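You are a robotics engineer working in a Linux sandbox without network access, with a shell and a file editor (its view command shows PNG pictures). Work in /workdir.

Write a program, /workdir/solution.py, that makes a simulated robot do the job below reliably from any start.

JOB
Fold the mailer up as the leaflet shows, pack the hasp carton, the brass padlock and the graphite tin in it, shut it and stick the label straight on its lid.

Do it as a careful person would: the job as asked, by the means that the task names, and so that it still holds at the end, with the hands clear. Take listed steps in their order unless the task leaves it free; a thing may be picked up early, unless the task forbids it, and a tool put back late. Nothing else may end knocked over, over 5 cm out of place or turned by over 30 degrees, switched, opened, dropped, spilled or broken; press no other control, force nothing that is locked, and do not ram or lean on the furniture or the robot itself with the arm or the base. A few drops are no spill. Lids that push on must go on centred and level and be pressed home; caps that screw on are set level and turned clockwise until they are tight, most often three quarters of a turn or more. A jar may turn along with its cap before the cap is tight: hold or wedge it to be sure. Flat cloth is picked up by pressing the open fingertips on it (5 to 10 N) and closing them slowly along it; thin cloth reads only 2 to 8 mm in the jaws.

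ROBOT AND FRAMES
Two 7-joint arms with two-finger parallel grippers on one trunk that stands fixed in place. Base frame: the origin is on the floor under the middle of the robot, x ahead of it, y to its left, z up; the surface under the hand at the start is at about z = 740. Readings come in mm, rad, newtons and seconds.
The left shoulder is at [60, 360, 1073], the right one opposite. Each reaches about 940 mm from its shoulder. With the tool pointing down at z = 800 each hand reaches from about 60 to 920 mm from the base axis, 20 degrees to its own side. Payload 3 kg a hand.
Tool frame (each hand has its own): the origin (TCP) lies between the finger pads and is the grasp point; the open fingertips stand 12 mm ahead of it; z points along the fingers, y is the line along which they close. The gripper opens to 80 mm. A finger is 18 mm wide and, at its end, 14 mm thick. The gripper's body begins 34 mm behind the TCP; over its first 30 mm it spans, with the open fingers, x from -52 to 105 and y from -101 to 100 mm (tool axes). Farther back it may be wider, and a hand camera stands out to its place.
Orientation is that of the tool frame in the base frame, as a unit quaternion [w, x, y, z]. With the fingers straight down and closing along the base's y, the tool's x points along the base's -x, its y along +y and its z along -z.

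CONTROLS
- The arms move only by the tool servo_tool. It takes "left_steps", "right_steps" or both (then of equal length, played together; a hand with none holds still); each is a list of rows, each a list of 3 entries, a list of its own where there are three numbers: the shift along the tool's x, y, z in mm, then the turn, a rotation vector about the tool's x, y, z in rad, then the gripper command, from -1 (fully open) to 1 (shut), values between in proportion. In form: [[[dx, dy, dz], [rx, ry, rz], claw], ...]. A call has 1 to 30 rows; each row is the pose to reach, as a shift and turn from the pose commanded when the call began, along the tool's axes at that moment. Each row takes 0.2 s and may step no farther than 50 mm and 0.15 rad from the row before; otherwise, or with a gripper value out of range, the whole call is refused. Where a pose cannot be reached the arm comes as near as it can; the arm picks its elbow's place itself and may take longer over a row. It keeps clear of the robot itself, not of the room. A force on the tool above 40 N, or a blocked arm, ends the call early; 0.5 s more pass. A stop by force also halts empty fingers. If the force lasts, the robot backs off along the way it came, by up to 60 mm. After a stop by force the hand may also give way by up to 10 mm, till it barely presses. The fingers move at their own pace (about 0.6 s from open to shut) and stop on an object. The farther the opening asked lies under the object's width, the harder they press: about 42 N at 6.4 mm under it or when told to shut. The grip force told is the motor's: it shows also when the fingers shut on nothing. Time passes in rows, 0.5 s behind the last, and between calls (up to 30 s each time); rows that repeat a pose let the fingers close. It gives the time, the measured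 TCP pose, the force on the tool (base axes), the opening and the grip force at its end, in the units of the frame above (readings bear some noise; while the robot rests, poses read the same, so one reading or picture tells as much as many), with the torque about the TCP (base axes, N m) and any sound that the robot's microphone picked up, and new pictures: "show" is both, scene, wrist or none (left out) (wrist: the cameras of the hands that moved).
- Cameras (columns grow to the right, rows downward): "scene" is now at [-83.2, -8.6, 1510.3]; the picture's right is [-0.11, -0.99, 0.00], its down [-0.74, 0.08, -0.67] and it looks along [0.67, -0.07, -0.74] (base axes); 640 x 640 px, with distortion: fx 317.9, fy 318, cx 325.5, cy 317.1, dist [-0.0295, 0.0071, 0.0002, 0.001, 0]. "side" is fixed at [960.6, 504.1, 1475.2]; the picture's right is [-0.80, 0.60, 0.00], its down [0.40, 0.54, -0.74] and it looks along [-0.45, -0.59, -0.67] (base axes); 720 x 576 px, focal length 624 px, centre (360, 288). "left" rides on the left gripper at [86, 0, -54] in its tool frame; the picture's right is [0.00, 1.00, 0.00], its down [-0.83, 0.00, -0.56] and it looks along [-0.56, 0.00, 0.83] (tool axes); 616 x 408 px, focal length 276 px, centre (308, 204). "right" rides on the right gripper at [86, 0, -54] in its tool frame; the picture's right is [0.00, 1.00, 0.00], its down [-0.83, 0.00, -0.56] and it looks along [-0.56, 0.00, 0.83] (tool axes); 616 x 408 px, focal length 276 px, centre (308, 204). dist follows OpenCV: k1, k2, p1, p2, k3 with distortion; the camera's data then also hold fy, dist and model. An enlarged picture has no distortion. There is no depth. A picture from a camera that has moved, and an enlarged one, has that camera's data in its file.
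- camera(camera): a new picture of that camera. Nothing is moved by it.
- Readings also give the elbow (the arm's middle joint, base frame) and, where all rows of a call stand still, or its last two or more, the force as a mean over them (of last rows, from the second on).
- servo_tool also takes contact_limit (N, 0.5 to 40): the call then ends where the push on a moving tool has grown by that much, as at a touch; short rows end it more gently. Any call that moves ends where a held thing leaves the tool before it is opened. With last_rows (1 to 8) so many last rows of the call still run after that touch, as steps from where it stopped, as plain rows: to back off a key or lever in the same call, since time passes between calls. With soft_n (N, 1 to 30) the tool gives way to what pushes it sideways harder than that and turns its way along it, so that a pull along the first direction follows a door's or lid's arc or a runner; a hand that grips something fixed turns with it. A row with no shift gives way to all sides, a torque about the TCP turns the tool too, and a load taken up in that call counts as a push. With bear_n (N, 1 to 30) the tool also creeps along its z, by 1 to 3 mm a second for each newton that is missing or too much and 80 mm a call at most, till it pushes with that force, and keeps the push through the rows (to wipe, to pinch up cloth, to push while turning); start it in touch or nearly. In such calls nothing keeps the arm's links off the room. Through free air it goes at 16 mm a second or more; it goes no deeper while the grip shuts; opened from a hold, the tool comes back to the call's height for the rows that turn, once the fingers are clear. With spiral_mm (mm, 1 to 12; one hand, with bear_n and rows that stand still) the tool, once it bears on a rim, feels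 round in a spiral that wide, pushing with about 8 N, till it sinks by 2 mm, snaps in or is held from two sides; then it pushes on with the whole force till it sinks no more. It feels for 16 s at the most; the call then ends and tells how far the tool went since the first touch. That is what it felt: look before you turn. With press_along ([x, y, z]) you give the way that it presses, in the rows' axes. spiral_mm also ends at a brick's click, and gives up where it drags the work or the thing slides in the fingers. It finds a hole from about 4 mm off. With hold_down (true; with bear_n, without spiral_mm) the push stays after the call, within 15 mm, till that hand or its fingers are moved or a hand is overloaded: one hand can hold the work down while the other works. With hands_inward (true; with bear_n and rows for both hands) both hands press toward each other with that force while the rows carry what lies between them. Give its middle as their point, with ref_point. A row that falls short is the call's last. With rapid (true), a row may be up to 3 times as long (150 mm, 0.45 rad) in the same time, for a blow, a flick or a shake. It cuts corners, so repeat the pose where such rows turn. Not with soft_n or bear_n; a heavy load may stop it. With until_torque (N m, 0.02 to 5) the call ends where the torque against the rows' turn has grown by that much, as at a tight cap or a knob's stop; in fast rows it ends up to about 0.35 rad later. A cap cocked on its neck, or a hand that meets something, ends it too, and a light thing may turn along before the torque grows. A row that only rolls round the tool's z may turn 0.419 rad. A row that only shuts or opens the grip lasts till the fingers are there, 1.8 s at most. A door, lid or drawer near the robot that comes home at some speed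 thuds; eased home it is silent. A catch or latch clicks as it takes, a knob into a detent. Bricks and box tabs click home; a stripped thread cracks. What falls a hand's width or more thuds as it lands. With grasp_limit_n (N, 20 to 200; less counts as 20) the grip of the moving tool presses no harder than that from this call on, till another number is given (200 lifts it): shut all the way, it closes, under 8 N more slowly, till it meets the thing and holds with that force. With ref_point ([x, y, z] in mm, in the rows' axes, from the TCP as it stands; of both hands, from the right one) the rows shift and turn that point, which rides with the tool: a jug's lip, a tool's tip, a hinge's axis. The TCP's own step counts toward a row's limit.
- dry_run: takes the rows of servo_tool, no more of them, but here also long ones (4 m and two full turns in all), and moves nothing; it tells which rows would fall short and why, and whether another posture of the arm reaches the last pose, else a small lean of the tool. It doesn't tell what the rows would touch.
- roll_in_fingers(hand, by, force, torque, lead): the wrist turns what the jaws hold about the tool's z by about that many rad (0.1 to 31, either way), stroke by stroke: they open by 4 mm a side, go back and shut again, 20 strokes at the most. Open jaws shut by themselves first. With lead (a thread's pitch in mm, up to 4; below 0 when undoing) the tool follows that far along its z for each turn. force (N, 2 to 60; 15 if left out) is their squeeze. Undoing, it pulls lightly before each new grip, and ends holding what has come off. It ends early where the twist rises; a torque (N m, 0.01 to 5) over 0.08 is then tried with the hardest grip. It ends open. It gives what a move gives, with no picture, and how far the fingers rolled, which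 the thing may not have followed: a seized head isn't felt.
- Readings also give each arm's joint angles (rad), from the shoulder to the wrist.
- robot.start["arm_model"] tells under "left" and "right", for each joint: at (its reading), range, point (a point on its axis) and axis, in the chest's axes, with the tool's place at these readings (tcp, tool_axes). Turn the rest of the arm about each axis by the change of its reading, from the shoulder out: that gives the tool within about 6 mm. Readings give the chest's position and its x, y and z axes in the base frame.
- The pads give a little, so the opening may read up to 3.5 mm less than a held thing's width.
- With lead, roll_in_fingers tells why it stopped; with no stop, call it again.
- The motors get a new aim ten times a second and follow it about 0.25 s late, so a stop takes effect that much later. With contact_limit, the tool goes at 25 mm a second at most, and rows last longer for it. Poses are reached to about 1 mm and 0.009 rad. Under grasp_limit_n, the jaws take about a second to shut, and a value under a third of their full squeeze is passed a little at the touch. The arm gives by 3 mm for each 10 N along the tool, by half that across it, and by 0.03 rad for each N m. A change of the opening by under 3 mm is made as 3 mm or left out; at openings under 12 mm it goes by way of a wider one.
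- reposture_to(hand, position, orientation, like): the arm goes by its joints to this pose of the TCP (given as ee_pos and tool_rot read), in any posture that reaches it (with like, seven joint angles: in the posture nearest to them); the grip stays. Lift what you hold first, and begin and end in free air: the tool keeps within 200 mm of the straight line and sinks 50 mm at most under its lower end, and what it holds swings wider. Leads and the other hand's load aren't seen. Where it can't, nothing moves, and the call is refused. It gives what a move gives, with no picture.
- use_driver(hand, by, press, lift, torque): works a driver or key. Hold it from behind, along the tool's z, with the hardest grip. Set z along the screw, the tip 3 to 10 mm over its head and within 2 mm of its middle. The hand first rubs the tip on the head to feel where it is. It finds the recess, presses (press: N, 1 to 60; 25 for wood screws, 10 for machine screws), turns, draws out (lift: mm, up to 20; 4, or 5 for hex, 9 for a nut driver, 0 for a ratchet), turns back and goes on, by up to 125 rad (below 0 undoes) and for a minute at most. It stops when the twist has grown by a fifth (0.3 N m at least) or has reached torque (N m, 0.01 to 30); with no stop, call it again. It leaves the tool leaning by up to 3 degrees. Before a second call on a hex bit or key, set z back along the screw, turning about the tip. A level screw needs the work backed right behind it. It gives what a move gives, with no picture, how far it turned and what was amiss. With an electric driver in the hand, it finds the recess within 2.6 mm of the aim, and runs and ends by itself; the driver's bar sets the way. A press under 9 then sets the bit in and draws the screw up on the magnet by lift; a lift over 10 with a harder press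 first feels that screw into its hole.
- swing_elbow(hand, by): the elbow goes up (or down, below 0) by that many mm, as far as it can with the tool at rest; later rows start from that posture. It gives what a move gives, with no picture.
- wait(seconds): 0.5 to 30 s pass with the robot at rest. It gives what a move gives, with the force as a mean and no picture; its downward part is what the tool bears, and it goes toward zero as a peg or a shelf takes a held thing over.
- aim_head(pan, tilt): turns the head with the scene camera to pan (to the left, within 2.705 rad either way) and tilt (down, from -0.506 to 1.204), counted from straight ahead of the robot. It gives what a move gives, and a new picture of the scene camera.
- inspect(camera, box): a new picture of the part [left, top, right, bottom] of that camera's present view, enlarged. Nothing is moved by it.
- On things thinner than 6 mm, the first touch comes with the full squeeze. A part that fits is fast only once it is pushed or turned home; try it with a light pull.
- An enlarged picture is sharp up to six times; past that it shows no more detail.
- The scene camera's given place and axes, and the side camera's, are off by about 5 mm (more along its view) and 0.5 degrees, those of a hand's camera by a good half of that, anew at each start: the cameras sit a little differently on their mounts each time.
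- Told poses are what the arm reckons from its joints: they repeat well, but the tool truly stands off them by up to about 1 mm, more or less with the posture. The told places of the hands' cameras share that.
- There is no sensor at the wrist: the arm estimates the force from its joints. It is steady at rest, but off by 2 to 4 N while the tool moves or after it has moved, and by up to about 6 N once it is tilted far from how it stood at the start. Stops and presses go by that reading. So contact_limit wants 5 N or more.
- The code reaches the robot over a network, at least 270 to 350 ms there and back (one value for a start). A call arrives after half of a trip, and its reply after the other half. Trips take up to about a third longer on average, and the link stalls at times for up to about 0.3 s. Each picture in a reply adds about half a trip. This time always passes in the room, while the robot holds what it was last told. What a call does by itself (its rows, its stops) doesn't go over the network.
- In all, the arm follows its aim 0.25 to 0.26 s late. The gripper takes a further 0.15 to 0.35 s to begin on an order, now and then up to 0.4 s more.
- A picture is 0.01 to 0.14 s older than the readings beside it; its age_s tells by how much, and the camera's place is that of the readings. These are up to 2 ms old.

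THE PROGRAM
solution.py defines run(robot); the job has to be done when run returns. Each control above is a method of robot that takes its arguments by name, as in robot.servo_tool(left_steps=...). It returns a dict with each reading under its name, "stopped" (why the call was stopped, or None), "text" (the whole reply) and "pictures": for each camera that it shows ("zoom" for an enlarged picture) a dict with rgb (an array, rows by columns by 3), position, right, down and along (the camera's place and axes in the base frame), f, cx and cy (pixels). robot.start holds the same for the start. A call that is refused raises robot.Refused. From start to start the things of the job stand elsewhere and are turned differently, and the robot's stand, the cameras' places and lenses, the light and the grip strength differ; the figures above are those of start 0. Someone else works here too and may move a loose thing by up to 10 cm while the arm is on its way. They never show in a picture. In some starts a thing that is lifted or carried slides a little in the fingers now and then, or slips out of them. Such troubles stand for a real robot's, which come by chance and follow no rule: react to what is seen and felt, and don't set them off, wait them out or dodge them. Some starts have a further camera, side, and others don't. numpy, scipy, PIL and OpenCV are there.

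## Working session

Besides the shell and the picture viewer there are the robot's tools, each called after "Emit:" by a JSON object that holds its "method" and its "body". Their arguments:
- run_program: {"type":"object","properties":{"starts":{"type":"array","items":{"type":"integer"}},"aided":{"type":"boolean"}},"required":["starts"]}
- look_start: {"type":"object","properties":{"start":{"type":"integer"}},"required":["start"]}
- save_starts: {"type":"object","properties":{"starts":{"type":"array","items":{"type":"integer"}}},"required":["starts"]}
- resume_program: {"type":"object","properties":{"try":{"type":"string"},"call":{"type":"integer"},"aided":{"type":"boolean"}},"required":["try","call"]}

Start 0 reads:
t: 0.0
left_ee_pos: [489.9, 325.9, 1023.0]
left_tool_rot: [0.0, 0.0, 1.0, 0.0]
left_ft_force: [0.0, 0.1, 0.0]
left_wrist_torque: [-0.01, 0.0, -0.01]
left_gripper_width: 80.1
left_grip_force: 0.1
left_joint angles: [-0.009, -0.291, 0.086, 2.519, 0.031, 0.913, 0.056]
left_elbow: [48.0, 352.8, 1399.0]
right_ee_pos: [607.8, -132.4, 1010.6]
right_tool_rot: [0.0, 0.0, 1.0, 0.0]
right_ft_force: [-0.1, -0.2, 0.0]
right_wrist_torque: [0.01, 0.0, 0.0]
right_gripper_width: 80.1
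right_grip_force: 0.1
right_joint angles: [0.295, 0.195, 0.103, 1.979, -0.024, 0.969, 0.41]
right_elbow: [192.9, -310.8, 1366.9]
chest position: [0.2, 0.1, 1073.1]
chest axes: [[1.0, 0.0, 0.0], [0.0, 1.0, 0.0], [0.0, 0.0, 1.0]]
head pan, tilt: [-0.106, 0.836]
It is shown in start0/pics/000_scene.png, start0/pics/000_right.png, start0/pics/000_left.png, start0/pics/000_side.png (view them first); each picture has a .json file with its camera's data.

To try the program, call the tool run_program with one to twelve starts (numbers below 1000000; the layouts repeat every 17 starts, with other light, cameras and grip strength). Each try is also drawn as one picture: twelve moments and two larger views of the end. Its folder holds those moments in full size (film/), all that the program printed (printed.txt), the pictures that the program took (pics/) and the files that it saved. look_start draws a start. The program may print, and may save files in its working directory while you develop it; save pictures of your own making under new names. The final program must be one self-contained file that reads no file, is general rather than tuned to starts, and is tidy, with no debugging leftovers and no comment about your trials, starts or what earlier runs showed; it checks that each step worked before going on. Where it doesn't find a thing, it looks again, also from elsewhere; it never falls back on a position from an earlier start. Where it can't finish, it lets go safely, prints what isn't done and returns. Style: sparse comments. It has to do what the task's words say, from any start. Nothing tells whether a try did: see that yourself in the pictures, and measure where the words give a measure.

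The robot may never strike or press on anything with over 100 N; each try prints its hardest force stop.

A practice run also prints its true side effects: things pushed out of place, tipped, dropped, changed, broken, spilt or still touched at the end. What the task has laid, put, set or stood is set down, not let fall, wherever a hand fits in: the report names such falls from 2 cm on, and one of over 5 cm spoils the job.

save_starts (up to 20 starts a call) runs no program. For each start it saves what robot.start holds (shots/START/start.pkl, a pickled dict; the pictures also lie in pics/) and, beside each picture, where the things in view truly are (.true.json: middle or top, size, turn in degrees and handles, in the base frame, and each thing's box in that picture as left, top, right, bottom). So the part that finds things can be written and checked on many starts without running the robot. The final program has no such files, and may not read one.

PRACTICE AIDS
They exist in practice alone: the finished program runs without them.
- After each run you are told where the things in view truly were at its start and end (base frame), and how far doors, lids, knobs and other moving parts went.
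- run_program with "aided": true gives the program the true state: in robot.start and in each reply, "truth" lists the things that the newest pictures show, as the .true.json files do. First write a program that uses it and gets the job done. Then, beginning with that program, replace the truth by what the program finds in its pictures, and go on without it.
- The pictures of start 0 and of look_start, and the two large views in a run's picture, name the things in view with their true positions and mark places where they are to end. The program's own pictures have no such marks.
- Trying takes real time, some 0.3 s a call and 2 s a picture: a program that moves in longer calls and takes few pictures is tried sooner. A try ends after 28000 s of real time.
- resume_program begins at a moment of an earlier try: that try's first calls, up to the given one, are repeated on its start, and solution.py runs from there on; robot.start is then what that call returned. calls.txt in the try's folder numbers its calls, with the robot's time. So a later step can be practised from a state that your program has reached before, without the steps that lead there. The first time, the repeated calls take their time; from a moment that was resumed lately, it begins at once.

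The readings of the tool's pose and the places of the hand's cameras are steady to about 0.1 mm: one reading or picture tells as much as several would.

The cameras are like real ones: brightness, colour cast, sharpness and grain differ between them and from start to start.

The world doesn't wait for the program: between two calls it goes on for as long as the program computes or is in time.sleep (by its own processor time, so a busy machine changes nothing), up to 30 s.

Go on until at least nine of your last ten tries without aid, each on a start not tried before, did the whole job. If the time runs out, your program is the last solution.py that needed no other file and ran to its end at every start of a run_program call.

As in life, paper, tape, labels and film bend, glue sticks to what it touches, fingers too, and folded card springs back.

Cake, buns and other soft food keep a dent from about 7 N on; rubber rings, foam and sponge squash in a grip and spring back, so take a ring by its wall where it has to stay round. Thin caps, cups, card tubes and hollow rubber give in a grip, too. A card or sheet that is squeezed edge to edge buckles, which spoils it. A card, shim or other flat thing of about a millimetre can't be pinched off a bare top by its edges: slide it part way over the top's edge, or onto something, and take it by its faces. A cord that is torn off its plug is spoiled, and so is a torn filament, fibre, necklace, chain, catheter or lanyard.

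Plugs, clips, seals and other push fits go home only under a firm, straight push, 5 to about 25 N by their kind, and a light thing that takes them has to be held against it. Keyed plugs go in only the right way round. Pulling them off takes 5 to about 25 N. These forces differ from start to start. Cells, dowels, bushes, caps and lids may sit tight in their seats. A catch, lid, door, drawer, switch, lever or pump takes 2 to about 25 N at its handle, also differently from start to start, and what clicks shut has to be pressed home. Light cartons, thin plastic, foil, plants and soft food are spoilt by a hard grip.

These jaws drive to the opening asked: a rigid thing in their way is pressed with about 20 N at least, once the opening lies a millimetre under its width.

```bash
cd /workdir; ls -laR . | head -60; for f in start0/pics/*.json; do echo $f; cat $f; echo; done; nproc; free -g; python3 -c "import cv2, scipy, numpy; print(cv2.__version__, scipy.__version__, numpy.__version__)"
```

```text
.:
total 16
drwxr-xr-x  4 agent agent 4096 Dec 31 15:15 .
drwxr-xr-x 22 root  root  4096 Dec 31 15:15 ..
drwxr-xr-x  2 agent agent 4096 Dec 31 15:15 pics
drwxr-xr-x  3 agent agent 4096 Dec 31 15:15 start0

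./pics:
total 8
drwxr-xr-x 2 agent agent 4096 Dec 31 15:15 .
drwxr-xr-x 4 agent agent 4096 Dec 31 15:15 ..

./start0:
total 12
drwxr-xr-x 3 agent agent 4096 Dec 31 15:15 .
drwxr-xr-x 4 agent agent 4096 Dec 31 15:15 ..
drwxr-xr-x 2 agent agent 4096 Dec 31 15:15 pics

./start0/pics:
total 1968
drwxr-xr-x 2 agent agent   4096 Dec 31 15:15 .
drwxr-xr-x 3 agent agent   4096 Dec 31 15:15 ..
-rw-r--r-- 1 agent agent    193 Jan  1  1970 000_left.json
-rw-r--r-- 1 agent agent 373067 Jan  1  1970 000_left.png
-rw-r--r-- 1 agent agent    193 Jan  1  1970 000_right.json
-rw-r--r-- 1 agent agent 383835 Jan  1  1970 000_right.png
-rw-r--r-- 1 agent agent    272 Jan  1  1970 000_scene.json
-rw-r--r-- 1 agent agent 560584 Jan  1  1970 000_scene.png
-rw-r--r-- 1 agent agent    196 Jan  1  1970 000_side.json
-rw-r--r-- 1 agent agent 665380 Jan  1  1970 000_side.png
start0/pics/000_left.json
{"position": [402.9, 326.7, 1077.2], "right": [-0.0013, 1.0, 0.0001], "down": [0.8267, 0.0009, 0.5626], "along": [0.5626, 0.0009, -0.8267], "f": 276.1, "cx": 308.0, "cy": 204.0, "age_s": 0.033}
start0/pics/000_right.json
{"position": [521.5, -132.6, 1064.6], "right": [-0.001, 1.0, -0.0003], "down": [0.8269, 0.001, 0.5624], "along": [0.5624, 0.0004, -0.8269], "f": 276.1, "cx": 308.0, "cy": 204.0, "age_s": 0.031}
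start0/pics/000_scene.json
{"position": [-83.2, -8.6, 1510.3], "right": [-0.1067, -0.9943, 0.0], "down": [-0.738, 0.0792, -0.6702], "along": [0.6663, -0.0715, -0.7422], "f": 317.9, "cx": 325.5, "cy": 317.1, "fy": 318.0, "dist": [-0.0295, 0.0071, 0.0002, 0.001, 0], "model": "radial", "age_s": 0.029}
start0/pics/000_side.json
{"position": [960.6, 504.1, 1475.2], "right": [-0.7988, 0.6016, 0.0], "down": [0.4047, 0.5374, -0.7399], "along": [-0.4451, -0.5911, -0.6727], "f": 624.2, "cx": 360.0, "cy": 288.0, "age_s": 0.061}
2
               total        used        free      shared  buff/cache   available
Mem:               3           0           3           0           0           3
Swap:              0           0           0
4.12.0 1.16.1 2.3.5
```

View /workdir/start0/pics/000_scene.png

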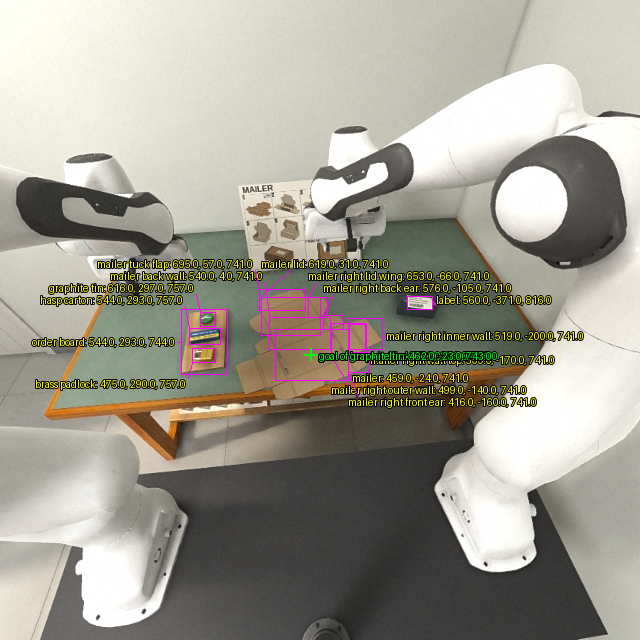

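View /workdir/start0/pics/000_right.png

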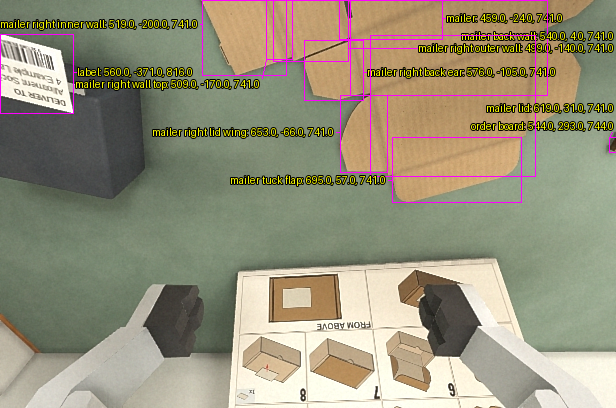

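View /workdir/start0/pics/000_left.png

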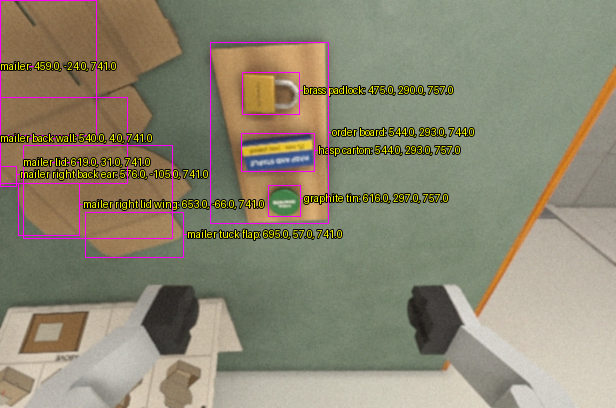

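View /workdir/start0/pics/000_side.png

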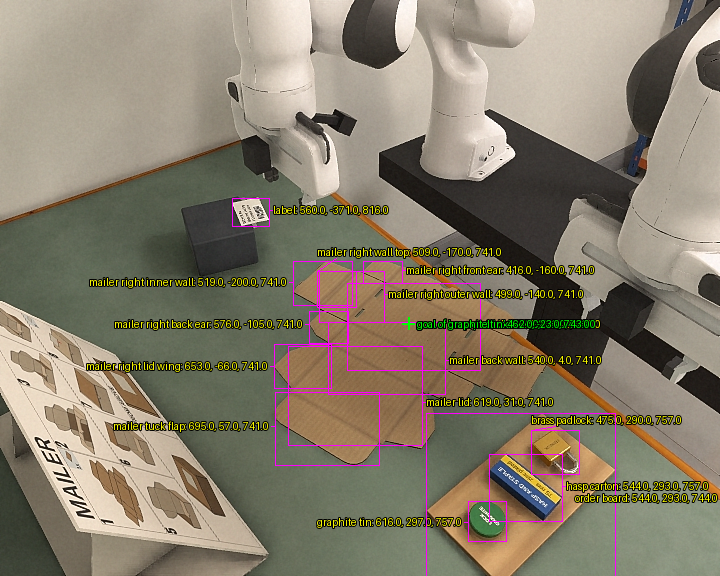

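Emit:
{"method": "save_starts", "body": {"starts": [0,1,2,3,4,5,6,7,8,9,10,11,12,13,14,15,16]}}

```text
shots/0: start.pkl, pics/000_scene.true.json, pics/000_right.true.json, pics/000_left.true.json, pics/000_side.true.json
shots/1: start.pkl, pics/000_scene.true.json, pics/000_right.true.json, pics/000_left.true.json, pics/000_side.true.json
shots/2: start.pkl, pics/000_scene.true.json, pics/000_right.true.json, pics/000_left.true.json, pics/000_side.true.json
shots/3: start.pkl, pics/000_scene.true.json, pics/000_right.true.json, pics/000_left.true.json, pics/000_side.true.json
shots/4: start.pkl, pics/000_scene.true.json, pics/000_right.true.json, pics/000_left.true.json, pics/000_side.true.json
shots/5: start.pkl, pics/000_scene.true.json, pics/000_right.true.json, pics/000_left.true.json, pics/000_side.true.json
shots/6: start.pkl, pics/000_scene.true.json, pics/000_right.true.json, pics/000_left.true.json, pics/000_side.true.json
shots/7: start.pkl, pics/000_scene.true.json, pics/000_right.true.json, pics/000_left.true.json, pics/000_side.true.json
shots/8: start.pkl, pics/000_scene.true.json, pics/000_right.true.json, pics/000_left.true.json, pics/000_side.true.json
shots/9: start.pkl, pics/000_scene.true.json, pics/000_right.true.json, pics/000_left.true.json, pics/000_side.true.json
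shots/10: start.pkl, pics/000_scene.true.json, pics/000_right.true.json, pics/000_left.true.json, pics/000_side.true.json
shots/11: start.pkl, pics/000_scene.true.json, pics/000_right.true.json, pics/000_left.true.json, pics/000_side.true.json
shots/12: start.pkl, pics/000_scene.true.json, pics/000_right.true.json, pics/000_left.true.json, pics/000_side.true.json
shots/13: start.pkl, pics/000_scene.true.json, pics/000_right.true.json, pics/000_left.true.json, pics/000_side.true.json
shots/14: start.pkl, pics/000_scene.true.json, pics/000_right.true.json, pics/000_left.true.json, pics/000_side.true.json
shots/15: start.pkl, pics/000_scene.true.json, pics/000_right.true.json, pics/000_left.true.json, pics/000_side.true.json
shots/16: start.pkl, pics/000_scene.true.json, pics/000_right.true.json, pics/000_left.true.json, pics/000_side.true.json
```

```bash
cd /workdir; ls -R . | head -50
```

```text
.:
pics
shots
start0

./pics:

./shots:
0
1
10
11
12
13
14
15
16
2
3
4
5
6
7
8
9

./shots/0:
pics
start.pkl

./shots/0/pics:
000_left.json
000_left.png
000_left.true.json
000_right.json
000_right.png
000_right.true.json
000_scene.json
000_scene.png
000_scene.true.json
000_side.json
000_side.png
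000_side.true.json

./shots/1:
pics
start.pkl

./shots/1/pics:
000_left.json
```

```bash
cd /workdir; cat shots/0/pics/000_scene.true.json; echo; python3 -c "
import pickle
s=pickle.load(open('shots/0/start.pkl','rb'))
for k,v in s.items():
    if k=='pictures':
        for c,p in v.items(): print(c,{a:(b.shape if hasattr(b,'shape') and b.ndim>1 else b) for a,b in p.items()})
    else: print(k,repr(v))
"; ls shots/*/pics | grep -c side.png
```

```text
{"time_s": 0.0, "things": [{"name": "mailer", "centre": [459.0, -24.0, 741.0], "size": [186.0, 113.0, 3.0], "yaw": -71.0, "tilt": 0, "foot_top_z": [740.0, 743.0], "box": [275, 329, 348, 380]}, {"name": "hasp carton", "centre": [544.0, 293.0, 757.0], "size": [85.0, 36.0, 16.0], "yaw": -84.0, "tilt": 0, "foot_top_z": [749.0, 765.0], "box": [189, 328, 220, 344]}, {"name": "mailer inside", "top": [462.0, -23.0, 743.0], "size": [142.0, 86.0], "yaw": -71.0}, {"name": "brass padlock", "centre": [475.0, 290.0, 757.0], "size": [40.0, 62.0, 16.0], "yaw": -3.0, "tilt": 0, "foot_top_z": [749.0, 765.0], "box": [192, 348, 215, 362]}, {"name": "graphite tin", "centre": [616.0, 297.0, 757.0], "size": [44.0, 44.0, 16.0], "yaw": -87.0, "tilt": 0, "foot_top_z": [749.0, 765.0], "box": [200, 312, 215, 326]}, {"name": "label", "centre": [560.0, -371.0, 816.0], "size": [76.0, 50.0, 0.0], "yaw": -105.0, "tilt": 0, "foot_top_z": [815.0, 816.0], "box": [407, 296, 432, 309]}, {"name": "mailer right back ear", "centre": [576.0, -105.0, 741.0], "handles": [[578.0, -125.0, 741.0]], "moves": "turns", "axis": [-0.95, -0.33, 0.0], "pivot": [569.0, -81.0, 741.0], "now": 0.0, "shut_open": [90.0, 0.0], "box": [323, 315, 343, 329]}, {"name": "mailer right lid wing", "centre": [653.0, -66.0, 741.0], "handles": [[671.0, -81.0, 741.0]], "moves": "turns", "axis":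 [-0.95, -0.33, 0.0], "pivot": [644.0, -47.0, 741.0], "now": 0.0, "shut_open": [90.0, 0.0], "box": [308, 297, 327, 317]}, {"name": "order board", "centre": [544.0, 293.0, 744.0], "size": [120.0, 230.0, 9.0], "yaw": -87.0, "tilt": 0, "foot_top_z": [740.0, 749.0], "box": [181, 309, 227, 374]}, {"name": "mailer right wall top", "centre": [509.0, -170.0, 741.0], "moves": "turns", "axis": [-0.95, -0.33, 0.0], "pivot": [508.0, -167.0, 741.0], "now": 0.0, "shut_open": [90.0, 0.0], "box": [348, 324, 366, 349]}, {"name": "mailer right outer wall", "centre": [499.0, -140.0, 741.0], "moves": "turns", "axis": [-0.95, -0.33, 0.0], "pivot": [489.0, -112.0, 741.0], "now": -0.0, "shut_open": [90.0, 0.0], "box": [331, 323, 365, 356]}, {"name": "mailer right inner wall", "centre": [519.0, -200.0, 741.0], "handles": [[526.0, -220.0, 741.0]], "moves": "turns", "axis": [-0.95, -0.33, 0.0], "pivot": [510.0, -173.0, 741.0], "now": 0.0, "shut_open": [90.0, 0.0], "box": [349, 318, 382, 349]}, {"name": "mailer back wall", "centre": [540.0, 4.0, 741.0], "moves": "turns", "axis": [0.33, -0.95, 0.0], "pivot": [512.0, -6.0, 741.0], "now": -0.0, "shut_open": [90.0, 0.0], "box": [269, 317, 330, 349]}, {"name": "mailer lid", "centre": [619.0, 31.0, 741.0], "moves": "turns", "axis": [0.33, -0.95, 0.0], "pivot": [567.0, 13.0, 741.0], "now": -0.0, "shut_open": [90.0, 0.0], "box": [261, 297, 320, 335]}, {"name": "mailer right front ear", "centre": [416.0, -160.0, 741.0], "handles": [[427.0, -177.0, 741.0]], "moves": "turns", "axis": [-0.95, -0.33, 0.0], "pivot": [406.0, -137.0, 741.0], "now": -0.0, "shut_open": [90.0, 0.0], "box": [348, 352, 369, 372]}, {"name": "mailer tuck flap", "centre": [695.0, 57.0, 741.0], "handles": [[711.0, 63.0, 741.0]], "moves": "turns", "axis": [0.33, -0.95, 0.0], "pivot": [670.0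, 49.0, 741.0], "now": -0.0, "shut_open": [90.0, 0.0], "box": [259, 289, 305, 310]}]}
stopped None
text 't: 0.0\nleft_ee_pos: [489.9, 325.9, 1023.0]\nleft_tool_rot: [0.0, 0.0, 1.0, 0.0]\nleft_ft_force: [0.0, 0.1, 0.0]\nleft_wrist_torque: [-0.01, 0.0, -0.01]\nleft_gripper_width: 80.1\nleft_grip_force: 0.1\nleft_joint angles: [-0.009, -0.291, 0.086, 2.519, 0.031, 0.913, 0.056]\nleft_elbow: [48.0, 352.8, 1399.0]\nright_ee_pos: [607.8, -132.4, 1010.6]\nright_tool_rot: [0.0, 0.0, 1.0, 0.0]\nright_ft_force: [-0.1, -0.2, 0.0]\nright_wrist_torque: [0.01, 0.0, 0.0]\nright_gripper_width: 80.1\nright_grip_force: 0.1\nright_joint angles: [0.295, 0.195, 0.103, 1.979, -0.024, 0.969, 0.41]\nright_elbow: [192.9, -310.8, 1366.9]\nchest position: [0.2, 0.1, 1073.1]\nchest axes: [[1.0, 0.0, 0.0], [0.0, 1.0, 0.0], [0.0, 0.0, 1.0]]\nhead pan, tilt: [-0.106, 0.836]'
t 0.0
left_ee_pos [489.9, 325.9, 1023.0]
left_tool_rot [0.0, 0.0, 1.0, 0.0]
left_ft_force [0.0, 0.1, 0.0]
left_wrist_torque [-0.01, 0.0, -0.01]
left_gripper_width 80.1
left_grip_force 0.1
left_joint angles [-0.009, -0.291, 0.086, 2.519, 0.031, 0.913, 0.056]
left_elbow [48.0, 352.8, 1399.0]
right_ee_pos [607.8, -132.4, 1010.6]
right_tool_rot [0.0, 0.0, 1.0, 0.0]
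right_ft_force [-0.1, -0.2, 0.0]
right_wrist_torque [0.01, 0.0, 0.0]
right_gripper_width 80.1
right_grip_force 0.1
right_joint angles [0.295, 0.195, 0.103, 1.979, -0.024, 0.969, 0.41]
right_elbow [192.9, -310.8, 1366.9]
chest position [0.2, 0.1, 1073.1]
chest axes [[1.0, 0.0, 0.0], [0.0, 1.0, 0.0], [0.0, 0.0, 1.0]]
head pan, tilt [-0.106, 0.836]
scene {'position': array([ -83.2,   -8.6, 1510.3]), 'right': array([-0.1067, -0.9943,  0.    ]), 'down': array([-0.738 ,  0.0792, -0.6702]), 'along': array([ 0.6663, -0.0715, -0.7422]), 'f': 317.9, 'cx': 325.5, 'cy': 317.1, 'fy': 318.0, 'dist': array([-0.0295,  0.0071,  0.0002,  0.001 ,  0.    ]), 'model': 'radial', 'age_s': 0.029, 'rgb': (640, 640, 3)}
right {'position': array([ 521.5, -132.6, 1064.6]), 'right': array([-1.e-03,  1.e+00, -3.e-04]), 'down': array([0.8269, 0.001 , 0.5624]), 'along': array([ 5.624e-01,  4.000e-04, -8.269e-01]), 'f': 276.1, 'cx': 308.0, 'cy': 204.0, 'age_s': 0.031, 'rgb': (408, 616, 3)}
left {'position': array([ 402.9,  326.7, 1077.2]), 'right': array([-1.3e-03,  1.0e+00,  1.0e-04]), 'down': array([0.8267, 0.0009, 0.5626]), 'along': array([ 0.5626,  0.0009, -0.8267]), 'f': 276.1, 'cx': 308.0, 'cy': 204.0, 'age_s': 0.033, 'rgb': (408, 616, 3)}
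side {'position': array([ 960.6,  504.1, 1475.2]), 'right': array([-0.7988,  0.6016,  0.    ]), 'down': array([ 0.4047,  0.5374, -0.7399]), 'along': array([-0.4451, -0.5911, -0.6727]), 'f': 624.2, 'cx': 360.0, 'cy': 288.0, 'age_s': 0.061, 'rgb': (576, 720, 3)}
arm_model {'left': {'at': [-0.00785, -0.2913, 0.0857, 2.51868, 0.03072, 0.91263, 0.05533], 'range': [[-2.86234, 2.86234], [-1.72788, 1.72788], [-2.86234, 2.86234], [0.10472, 3.03687], [-2.86234, 2.86234], [-0.57596, 3.12414], [-3.64774, 2.07694]], 'point': [[60.0, 360.0, 0.0], [60.0, 360.0, 0.0], [-30.7, 359.3, 302.7], [48.1, 352.8, 326.3], [401.7, 330.7, 156.9], [401.7, 330.7, 156.9], [489.7, 325.9, 50.0]], 'axis': [[0.0, 0.0, -1.0], [-0.0079, 1.0, 0.0], [0.2871, 0.0023, -0.9579], [0.0741, 0.997, 0.0246], [-0.7904, 0.0437, 0.611], [0.0554, 0.9985, 0.0003], [-0.0008, -0.0002, 1.0]], 'slides': [False, False, False, False, False, False, False], 'tcp': [489.8, 325.9, -50.0], 'tool_axes': [[-1.0, 0.0, -0.0008], [0.0, 1.0, 0.0002], [0.0008, 0.0002, -1.0]]}, 'right': {'at': [0.29514, 0.19495, 0.10315, 1.97885, -0.02426, 0.96848, 0.4105], 'range': [[-2.86234, 2.86234], [-1.72788, 1.72788], [-2.86234, 2.86234], [0.10472, 3.03687], [-2.86234, 2.86234], [-0.57596, 3.12414], [-3.64774, 2.07694]], 'point': [[60.0, -360.0, 0.0], [60.0, -360.0, 0.0], [118.6, -342.2, 310.0], [193.1, -310.6, 294.1], [527.0, -167.6, 144.7], [527.0, -167.6, 144.7], [607.8, -132.5, 37.8]], 'axis': [[0.0, 0.0, 1.0], [-0.2909, 0.9567, 0.0], [0.1853, 0.0563, 0.9811], [-0.3861, 0.9223, 0.02], [0.756, 0.3287, -0.5661], [-0.3988, 0.917, -0.0001], [0.0005, 0.0001, -1.0]], 'slides': [False, False, False, False, False, False, False], 'tcp': [607.8, -132.5, -62.2], 'tool_axes': [[-1.0, 0.0004, -0.0005], [0.0004, 1.0, 0.0001], [0.0005, 0.0001, -1.0]]}}
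17
```

```bash
cd /workdir; python3 -c "
import json,glob,pickle
for i in range(17):
    T={}
    for f in glob.glob(f'shots/{i}/pics/*.true.json'):
        for t in json.load(open(f))['things']: T[t['name']]=t
    s=pickle.load(open(f'shots/{i}/start.pkl','rb'))
    print('---',i,s['left_ee_pos'],s['right_ee_pos'],s['head pan, tilt'],list(s['pictures']), s['chest position'])
    for n,t in T.items():
        if 'size' in t: print('  ',n,t.get('centre',t.get('top')),t['size'],t['yaw'])
    print('  ',[n for n,t in T.items() if 'size' not in t])
"

```

```text
--- 0 [489.9, 325.9, 1023.0] [607.8, -132.4, 1010.6] [-0.106, 0.836] ['scene', 'right', 'left', 'side'] [0.2, 0.1, 1073.1]
   mailer [459.0, -24.0, 741.0] [186.0, 113.0, 3.0] -71.0
   hasp carton [544.0, 293.0, 757.0] [85.0, 36.0, 16.0] -84.0
   mailer inside [462.0, -23.0, 743.0] [142.0, 86.0] -71.0
   brass padlock [475.0, 290.0, 757.0] [40.0, 62.0, 16.0] -3.0
   graphite tin [616.0, 297.0, 757.0] [44.0, 44.0, 16.0] -87.0
   label [560.0, -371.0, 816.0] [76.0, 50.0, 0.0] -105.0
   order board [544.0, 293.0, 744.0] [120.0, 230.0, 9.0] -87.0
   ['mailer right back ear', 'mailer right lid wing', 'mailer right wall top', 'mailer right outer wall', 'mailer right inner wall', 'mailer back wall', 'mailer lid', 'mailer right front ear', 'mailer tuck flap']
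--- 1 [472.5, 396.1, 1085.1] [479.9, -74.2, 996.1] [0.047, 0.815] ['scene', 'right', 'left', 'side'] [-0.1, 0.1, 1073.0]
   mailer [511.0, 39.0, 741.0] [186.0, 113.0, 3.0] -67.0
   hasp carton [586.0, 331.0, 757.0] [85.0, 36.0, 16.0] -91.0
   mailer inside [515.0, 41.0, 743.0] [142.0, 86.0] -67.0
   brass padlock [516.0, 336.0, 757.0] [40.0, 62.0, 16.0] -10.0
   graphite tin [658.0, 326.0, 757.0] [44.0, 44.0, 16.0] -94.0
   label [607.0, -278.0, 816.0] [76.0, 50.0, 0.0] -83.0
   label feeder [665.0, -270.0, 777.0] [120.0, 118.0, 75.0] -83.0
   ['mailer right front ear', 'mailer right outer wall', 'mailer front wall', 'mailer right wall top', 'mailer right inner wall', 'mailer right back ear', 'mailer back wall', 'mailer left front ear', 'mailer left outer wall']
--- 2 [503.8, 199.4, 983.9] [503.3, -209.4, 1032.6] [-0.202, 0.874] ['scene', 'right', 'left', 'side'] [0.0, -0.1, 1073.0]
   mailer [496.0, -60.0, 741.0] [186.0, 113.0, 3.0] -76.0
   hasp carton [592.0, 235.0, 757.0] [85.0, 36.0, 16.0] 83.0
   mailer inside [500.0, -59.0, 743.0] [142.0, 86.0] -76.0
   brass padlock [661.0, 222.0, 757.0] [40.0, 62.0, 16.0] 164.0
   graphite tin [521.0, 247.0, 757.0] [44.0, 44.0, 16.0] 80.0
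   label [518.0, -470.0, 816.0] [76.0, 50.0, 0.0] -71.0
   order board [592.0, 235.0, 744.0] [120.0, 230.0, 9.0] 80.0
   ['mailer left inner wall', 'mailer left wall top', 'mailer left back ear', 'mailer left outer wall', 'mailer right wall top', 'mailer right outer wall', 'mailer right inner wall', 'mailer right front ear', 'mailer left lid wing']
--- 3 [650.3, 257.4, 1006.8] [633.1, -218.5, 1066.9] [-0.127, 0.77] ['scene', 'right', 'left', 'side'] [-0.0, 0.1, 1073.2]
   mailer [504.0, -64.0, 741.0] [186.0, 113.0, 3.0] -89.0
   hasp carton [578.0, 211.0, 757.0] [85.0, 36.0, 16.0] -99.0
   mailer inside [508.0, -64.0, 743.0] [142.0, 86.0] -89.0
   brass padlock [510.0, 227.0, 757.0] [40.0, 62.0, 16.0] -18.0
   graphite tin [648.0, 196.0, 757.0] [44.0, 44.0, 16.0] -102.0
   label [571.0, -422.0, 816.0] [76.0, 50.0, 0.0] -58.0
   order board [578.0, 211.0, 744.0] [120.0, 230.0, 9.0] -102.0
   label feeder [620.0, -391.0, 777.0] [120.0, 118.0, 75.0] -58.0
   ['mailer right back ear', 'mailer right lid wing', 'mailer left inner wall', 'mailer left back ear', 'mailer left lid wing', 'mailer left wall top', 'mailer right wall top', 'mailer right inner wall']
--- 4 [518.9, 342.5, 1009.2] [500.2, -113.7, 1066.9] [-0.003, 0.859] ['scene', 'right', 'left', 'side'] [-0.1, 0.0, 1072.9]
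   mailer [526.0, -49.0, 741.0] [186.0, 113.0, 3.0] -117.0
   hasp carton [583.0, 289.0, 757.0] [85.0, 36.0, 16.0] -86.0
   mailer inside [529.0, -51.0, 743.0] [142.0, 86.0] -117.0
   brass padlock [513.0, 289.0, 757.0] [40.0, 62.0, 16.0] -5.0
   graphite tin [655.0, 290.0, 757.0] [44.0, 44.0, 16.0] -89.0
   label [567.0, -361.0, 816.0] [76.0, 50.0, 0.0] -115.0
   order board [583.0, 289.0, 744.0] [120.0, 230.0, 9.0] -89.0
   ['mailer right outer wall', 'mailer right wall top', 'mailer right back ear', 'mailer right front ear', 'mailer back wall', 'mailer front wall', 'mailer right inner wall', 'mailer left inner wall', 'mailer right lid wing']
--- 5 [435.7, 274.2, 1032.2] [547.4, -127.4, 997.6] [-0.005, 0.977] ['scene', 'right', 'left', 'side'] [-0.1, 0.0, 1072.9]
   mailer [451.0, -32.0, 741.0] [186.0, 113.0, 3.0] -87.0
   hasp carton [542.0, 285.0, 757.0] [85.0, 36.0, 16.0] -86.0
   mailer inside [455.0, -32.0, 743.0] [142.0, 86.0] -87.0
   brass padlock [472.0, 286.0, 757.0] [40.0, 62.0, 16.0] -5.0
   graphite tin [614.0, 286.0, 757.0] [44.0, 44.0, 16.0] -89.0
   label [507.0, -338.0, 816.0] [76.0, 50.0, 0.0] -109.0
   order board [542.0, 285.0, 744.0] [120.0, 230.0, 9.0] -89.0
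   ['mailer right back ear', 'mailer right lid wing', 'mailer right outer wall', 'mailer back wall', 'mailer right wall top', 'mailer right inner wall', 'mailer lid', 'mailer right front ear', 'mailer left inner wall']
--- 6 [478.8, 80.1, 1003.2] [433.1, -315.5, 1019.4] [-0.222, 0.895] ['scene', 'right', 'left', 'side'] [0.1, -0.2, 1073.2]
   mailer [514.0, -155.0, 741.0] [186.0, 113.0, 3.0] -68.0
   hasp carton [624.0, 150.0, 757.0] [85.0, 36.0, 16.0] -93.0
   mailer inside [517.0, -153.0, 743.0] [142.0, 86.0] -68.0
   brass padlock [555.0, 159.0, 757.0] [40.0, 62.0, 16.0] -12.0
   graphite tin [696.0, 142.0, 757.0] [44.0, 44.0, 16.0] -96.0
   label [523.0, -520.0, 816.0] [76.0, 50.0, 0.0] -101.0
   order board [624.0, 150.0, 744.0] [120.0, 230.0, 9.0] -96.0
   ['mailer left inner wall', 'mailer left wall top', 'mailer right front ear', 'mailer left back ear', 'mailer left outer wall', 'mailer front wall', 'mailer right outer wall', 'mailer right wall top', 'mailer left lid wing']
--- 7 [623.6, 255.5, 1034.9] [533.6, -261.3, 1032.3] [-0.152, 0.855] ['scene', 'right', 'left', 'side'] [0.0, -0.0, 1072.9]
   mailer [540.0, -132.0, 741.0] [186.0, 113.0, 3.0] -100.0
   hasp carton [557.0, 204.0, 757.0] [85.0, 36.0, 16.0] 64.0
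   mailer inside [544.0, -133.0, 743.0] [142.0, 86.0] -100.0
   brass padlock [618.0, 170.0, 757.0] [40.0, 62.0, 16.0] 145.0
   graphite tin [494.0, 238.0, 757.0] [44.0, 44.0, 16.0] 61.0
   label [600.0, -377.0, 816.0] [76.0, 50.0, 0.0] -118.0
   order board [557.0, 204.0, 744.0] [120.0, 230.0, 9.0] 61.0
   label feeder [651.0, -404.0, 777.0] [120.0, 118.0, 75.0] -118.0
   ['mailer right outer wall', 'mailer right wall top', 'mailer right inner wall', 'mailer right back ear', 'mailer right front ear', 'mailer back wall', 'mailer right lid wing', 'mailer front wall']
--- 8 [446.9, 263.5, 1024.7] [558.1, -179.9, 1009.2] [-0.086, 1.051] ['scene', 'right', 'left', 'side'] [-0.1, 0.1, 1073.2]
   mailer [445.0, -55.0, 741.0] [186.0, 113.0, 3.0] -78.0
   hasp carton [546.0, 239.0, 757.0] [85.0, 36.0, 16.0] -88.0
   mailer inside [449.0, -54.0, 743.0] [142.0, 86.0] -78.0
   brass padlock [476.0, 241.0, 757.0] [40.0, 62.0, 16.0] -7.0
   graphite tin [618.0, 238.0, 757.0] [44.0, 44.0, 16.0] -91.0
   label [478.0, -403.0, 816.0] [76.0, 50.0, 0.0] -116.0
   order board [546.0, 239.0, 744.0] [120.0, 230.0, 9.0] -91.0
   ['mailer right back ear', 'mailer right wall top', 'mailer right outer wall', 'mailer right inner wall', 'mailer right lid wing', 'mailer back wall', 'mailer lid', 'mailer left inner wall', 'mailer right front ear']
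--- 9 [520.0, 219.5, 1078.7] [544.8, -318.9, 994.9] [-0.237, 0.939] ['scene', 'right', 'left', 'side'] [-0.0, -0.1, 1073.0]
   mailer [503.0, -142.0, 741.0] [186.0, 113.0, 3.0] -110.0
   hasp carton [538.0, 185.0, 757.0] [85.0, 36.0, 16.0] -90.0
   mailer inside [506.0, -143.0, 743.0] [142.0, 86.0] -110.0
   brass padlock [468.0, 190.0, 757.0] [40.0, 62.0, 16.0] -9.0
   graphite tin [609.0, 182.0, 757.0] [44.0, 44.0, 16.0] -93.0
   label [539.0, -468.0, 816.0] [76.0, 50.0, 0.0] -121.0
   label feeder [589.0, -498.0, 777.0] [120.0, 118.0, 75.0] -121.0
   ['mailer right back ear', 'mailer right lid wing', 'mailer right wall top', 'mailer right outer wall', 'mailer right inner wall', 'mailer back wall', 'mailer lid', 'mailer right front ear', 'mailer tuck flap']
--- 10 [498.5, 203.8, 1063.8] [611.7, -303.2, 1004.4] [-0.084, 0.993] ['scene', 'right', 'left', 'side'] [0.1, -0.0, 1073.0]
   mailer [574.0, -125.0, 741.0] [186.0, 113.0, 3.0] -61.0
   hasp carton [682.0, 243.0, 757.0] [85.0, 36.0, 16.0] -107.0
   mailer inside [578.0, -123.0, 743.0] [142.0, 86.0] -61.0
   brass padlock [617.0, 268.0, 757.0] [40.0, 62.0, 16.0] -26.0
   graphite tin [750.0, 218.0, 757.0] [44.0, 44.0, 16.0] -110.0
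   label [565.0, -455.0, 816.0] [76.0, 50.0, 0.0] -67.0
   label feeder [618.0, -433.0, 777.0] [120.0, 118.0, 75.0] -67.0
   ['mailer right inner wall', 'mailer right wall top', 'mailer right front ear', 'mailer right outer wall', 'mailer right back ear', 'mailer front wall', 'mailer back wall', 'mailer right lid wing', 'mailer left inner wall']
--- 11 [648.8, 177.1, 1013.5] [486.4, -283.5, 1011.2] [-0.087, 0.787] ['scene', 'right', 'left', 'side'] [-0.0, 0.0, 1072.8]
   mailer [522.0, -133.0, 741.0] [186.0, 113.0, 3.0] -113.0
   hasp carton [589.0, 202.0, 757.0] [85.0, 36.0, 16.0] -94.0
   mailer inside [526.0, -134.0, 743.0] [142.0, 86.0] -113.0
   brass padlock [520.0, 212.0, 757.0] [40.0, 62.0, 16.0] -13.0
   graphite tin [661.0, 193.0, 757.0] [44.0, 44.0, 16.0] -97.0
   label [556.0, -448.0, 816.0] [76.0, 50.0, 0.0] -108.0
   order board [589.0, 202.0, 744.0] [120.0, 230.0, 9.0] -97.0
   label feeder [611.0, -467.0, 777.0] [120.0, 118.0, 75.0] -108.0
   ['mailer right wall top', 'mailer right outer wall', 'mailer right inner wall', 'mailer right back ear', 'mailer right front ear', 'mailer left inner wall', 'mailer right lid wing', 'mailer back wall']
--- 12 [562.4, 118.7, 1045.0] [550.5, -369.7, 1050.7] [-0.23, 0.909] ['scene', 'right', 'left', 'side'] [0.1, 0.0, 1073.0]
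   mailer [456.0, -176.0, 741.0] [186.0, 113.0, 3.0] -119.0
   hasp carton [454.0, 197.0, 757.0] [85.0, 36.0, 16.0] 96.0
   mailer inside [459.0, -178.0, 743.0] [142.0, 86.0] -119.0
   brass padlock [524.0, 199.0, 757.0] [40.0, 62.0, 16.0] 177.0
   graphite tin [382.0, 194.0, 757.0] [44.0, 44.0, 16.0] 93.0
   label [461.0, -478.0, 816.0] [76.0, 50.0, 0.0] -102.0
   label feeder [518.0, -489.0, 777.0] [120.0, 118.0, 75.0] -102.0
   order board [454.0, 197.0, 744.0] [120.0, 230.0, 9.0] 93.0
   ['mailer right lid wing', 'mailer right back ear', 'mailer left inner wall', 'mailer lid', 'mailer tuck flap', 'mailer left wall top', 'mailer back wall', 'mailer right outer wall']
--- 13 [477.9, 285.4, 1038.3] [554.5, -175.9, 991.8] [0.103, 0.955] ['scene', 'right', 'left', 'side'] [0.0, 0.2, 1073.0]
   mailer [498.0, -19.0, 741.0] [186.0, 113.0, 3.0] -78.0
   hasp carton [589.0, 318.0, 757.0] [85.0, 36.0, 16.0] -94.0
   mailer inside [502.0, -18.0, 743.0] [142.0, 86.0] -78.0
   brass padlock [520.0, 328.0, 757.0] [40.0, 62.0, 16.0] -13.0
   graphite tin [660.0, 310.0, 757.0] [44.0, 44.0, 16.0] -97.0
   label [620.0, -217.0, 816.0] [76.0, 50.0, 0.0] -124.0
   label feeder [668.0, -250.0, 777.0] [120.0, 118.0, 75.0] -124.0
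   order board [589.0, 318.0, 744.0] [120.0, 230.0, 9.0] -97.0
   ['mailer right wall top', 'mailer right inner wall', 'mailer right outer wall', 'mailer right back ear', 'mailer right front ear', 'mailer right lid wing', 'mailer back wall', 'mailer front wall']
--- 14 [477.8, 84.1, 1033.5] [541.9, -305.6, 1010.4] [-0.291, 0.869] ['scene', 'right', 'left', 'side'] [-0.2, 0.1, 1073.1]
   mailer [462.0, -208.0, 741.0] [186.0, 113.0, 3.0] -77.0
   hasp carton [539.0, 136.0, 757.0] [85.0, 36.0, 16.0] -91.0
   mailer inside [466.0, -207.0, 743.0] [142.0, 86.0] -77.0
   brass padlock [469.0, 142.0, 757.0] [40.0, 62.0, 16.0] -10.0
   graphite tin [610.0, 131.0, 757.0] [44.0, 44.0, 16.0] -94.0
   label [556.0, -499.0, 816.0] [76.0, 50.0, 0.0] -78.0
   order board [539.0, 136.0, 744.0] [120.0, 230.0, 9.0] -94.0
   label feeder [612.0, -488.0, 777.0] [120.0, 118.0, 75.0] -78.0
   ['mailer right back ear', 'mailer right outer wall', 'mailer right wall top', 'mailer right inner wall', 'mailer right lid wing', 'mailer back wall', 'mailer right front ear', 'mailer lid']
--- 15 [447.1, 273.2, 1022.1] [519.2, -161.9, 1067.2] [-0.103, 0.784] ['scene', 'right', 'left', 'side'] [0.2, -0.0, 1073.1]
   mailer [500.0, -25.0, 741.0] [186.0, 113.0, 3.0] -100.0
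   hasp carton [569.0, 250.0, 757.0] [85.0, 36.0, 16.0] 79.0
   mailer inside [504.0, -26.0, 743.0] [142.0, 86.0] -100.0
   brass padlock [637.0, 233.0, 757.0] [40.0, 62.0, 16.0] 160.0
   graphite tin [499.0, 267.0, 757.0] [44.0, 44.0, 16.0] 76.0
   label [470.0, -381.0, 816.0] [76.0, 50.0, 0.0] -125.0
   order board [569.0, 250.0, 744.0] [120.0, 230.0, 9.0] 76.0
   ['mailer left inner wall', 'mailer left wall top', 'mailer right back ear', 'mailer right outer wall', 'mailer left front ear', 'mailer right wall top', 'mailer right inner wall', 'mailer left outer wall', 'mailer right front ear']
--- 16 [599.5, 347.7, 1069.8] [652.2, -210.0, 1050.6] [0.056, 0.892] ['scene', 'right', 'left', 'side'] [-0.0, 0.0, 1073.1]
   mailer [541.0, -78.0, 741.0] [186.0, 113.0, 3.0] -81.0
   hasp carton [680.0, 253.0, 757.0] [85.0, 36.0, 16.0] -69.0
   mailer inside [545.0, -78.0, 743.0] [142.0, 86.0] -81.0
   brass padlock [613.0, 232.0, 757.0] [40.0, 62.0, 16.0] 12.0
   graphite tin [749.0, 275.0, 757.0] [44.0, 44.0, 16.0] -72.0
   label [675.0, -374.0, 816.0] [76.0, 50.0, 0.0] -122.0
   label feeder [725.0, -405.0, 777.0] [120.0, 118.0, 75.0] -122.0
   order board [680.0, 253.0, 744.0] [120.0, 230.0, 9.0] -72.0
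   ['mailer right back ear', 'mailer right lid wing', 'mailer right wall top', 'mailer right outer wall', 'mailer right inner wall', 'mailer back wall', 'mailer lid', 'mailer right front ear']
```

```bash
cd /workdir; mkdir -p tmp; python3 -c "
import pickle,cv2,numpy as np
ims=[]
for i in range(17):
    s=pickle.load(open(f'shots/{i}/start.pkl','rb'))
    im=s['pictures']['scene']['rgb'][130:470,60:580].copy()
    cv2.putText(im,str(i),(5,25),0,0.9,(255,0,0),2)
    ims.append(im)
ims.append(ims[0]*0)
for k in range(2):
    M=np.vstack([np.hstack(ims[k*9+r*3:k*9+r*3+3]) for r in range(3)])
    cv2.imwrite(f'tmp/m{k}.png',M[:,:,::-1])
"

```

```text
(no output)
```

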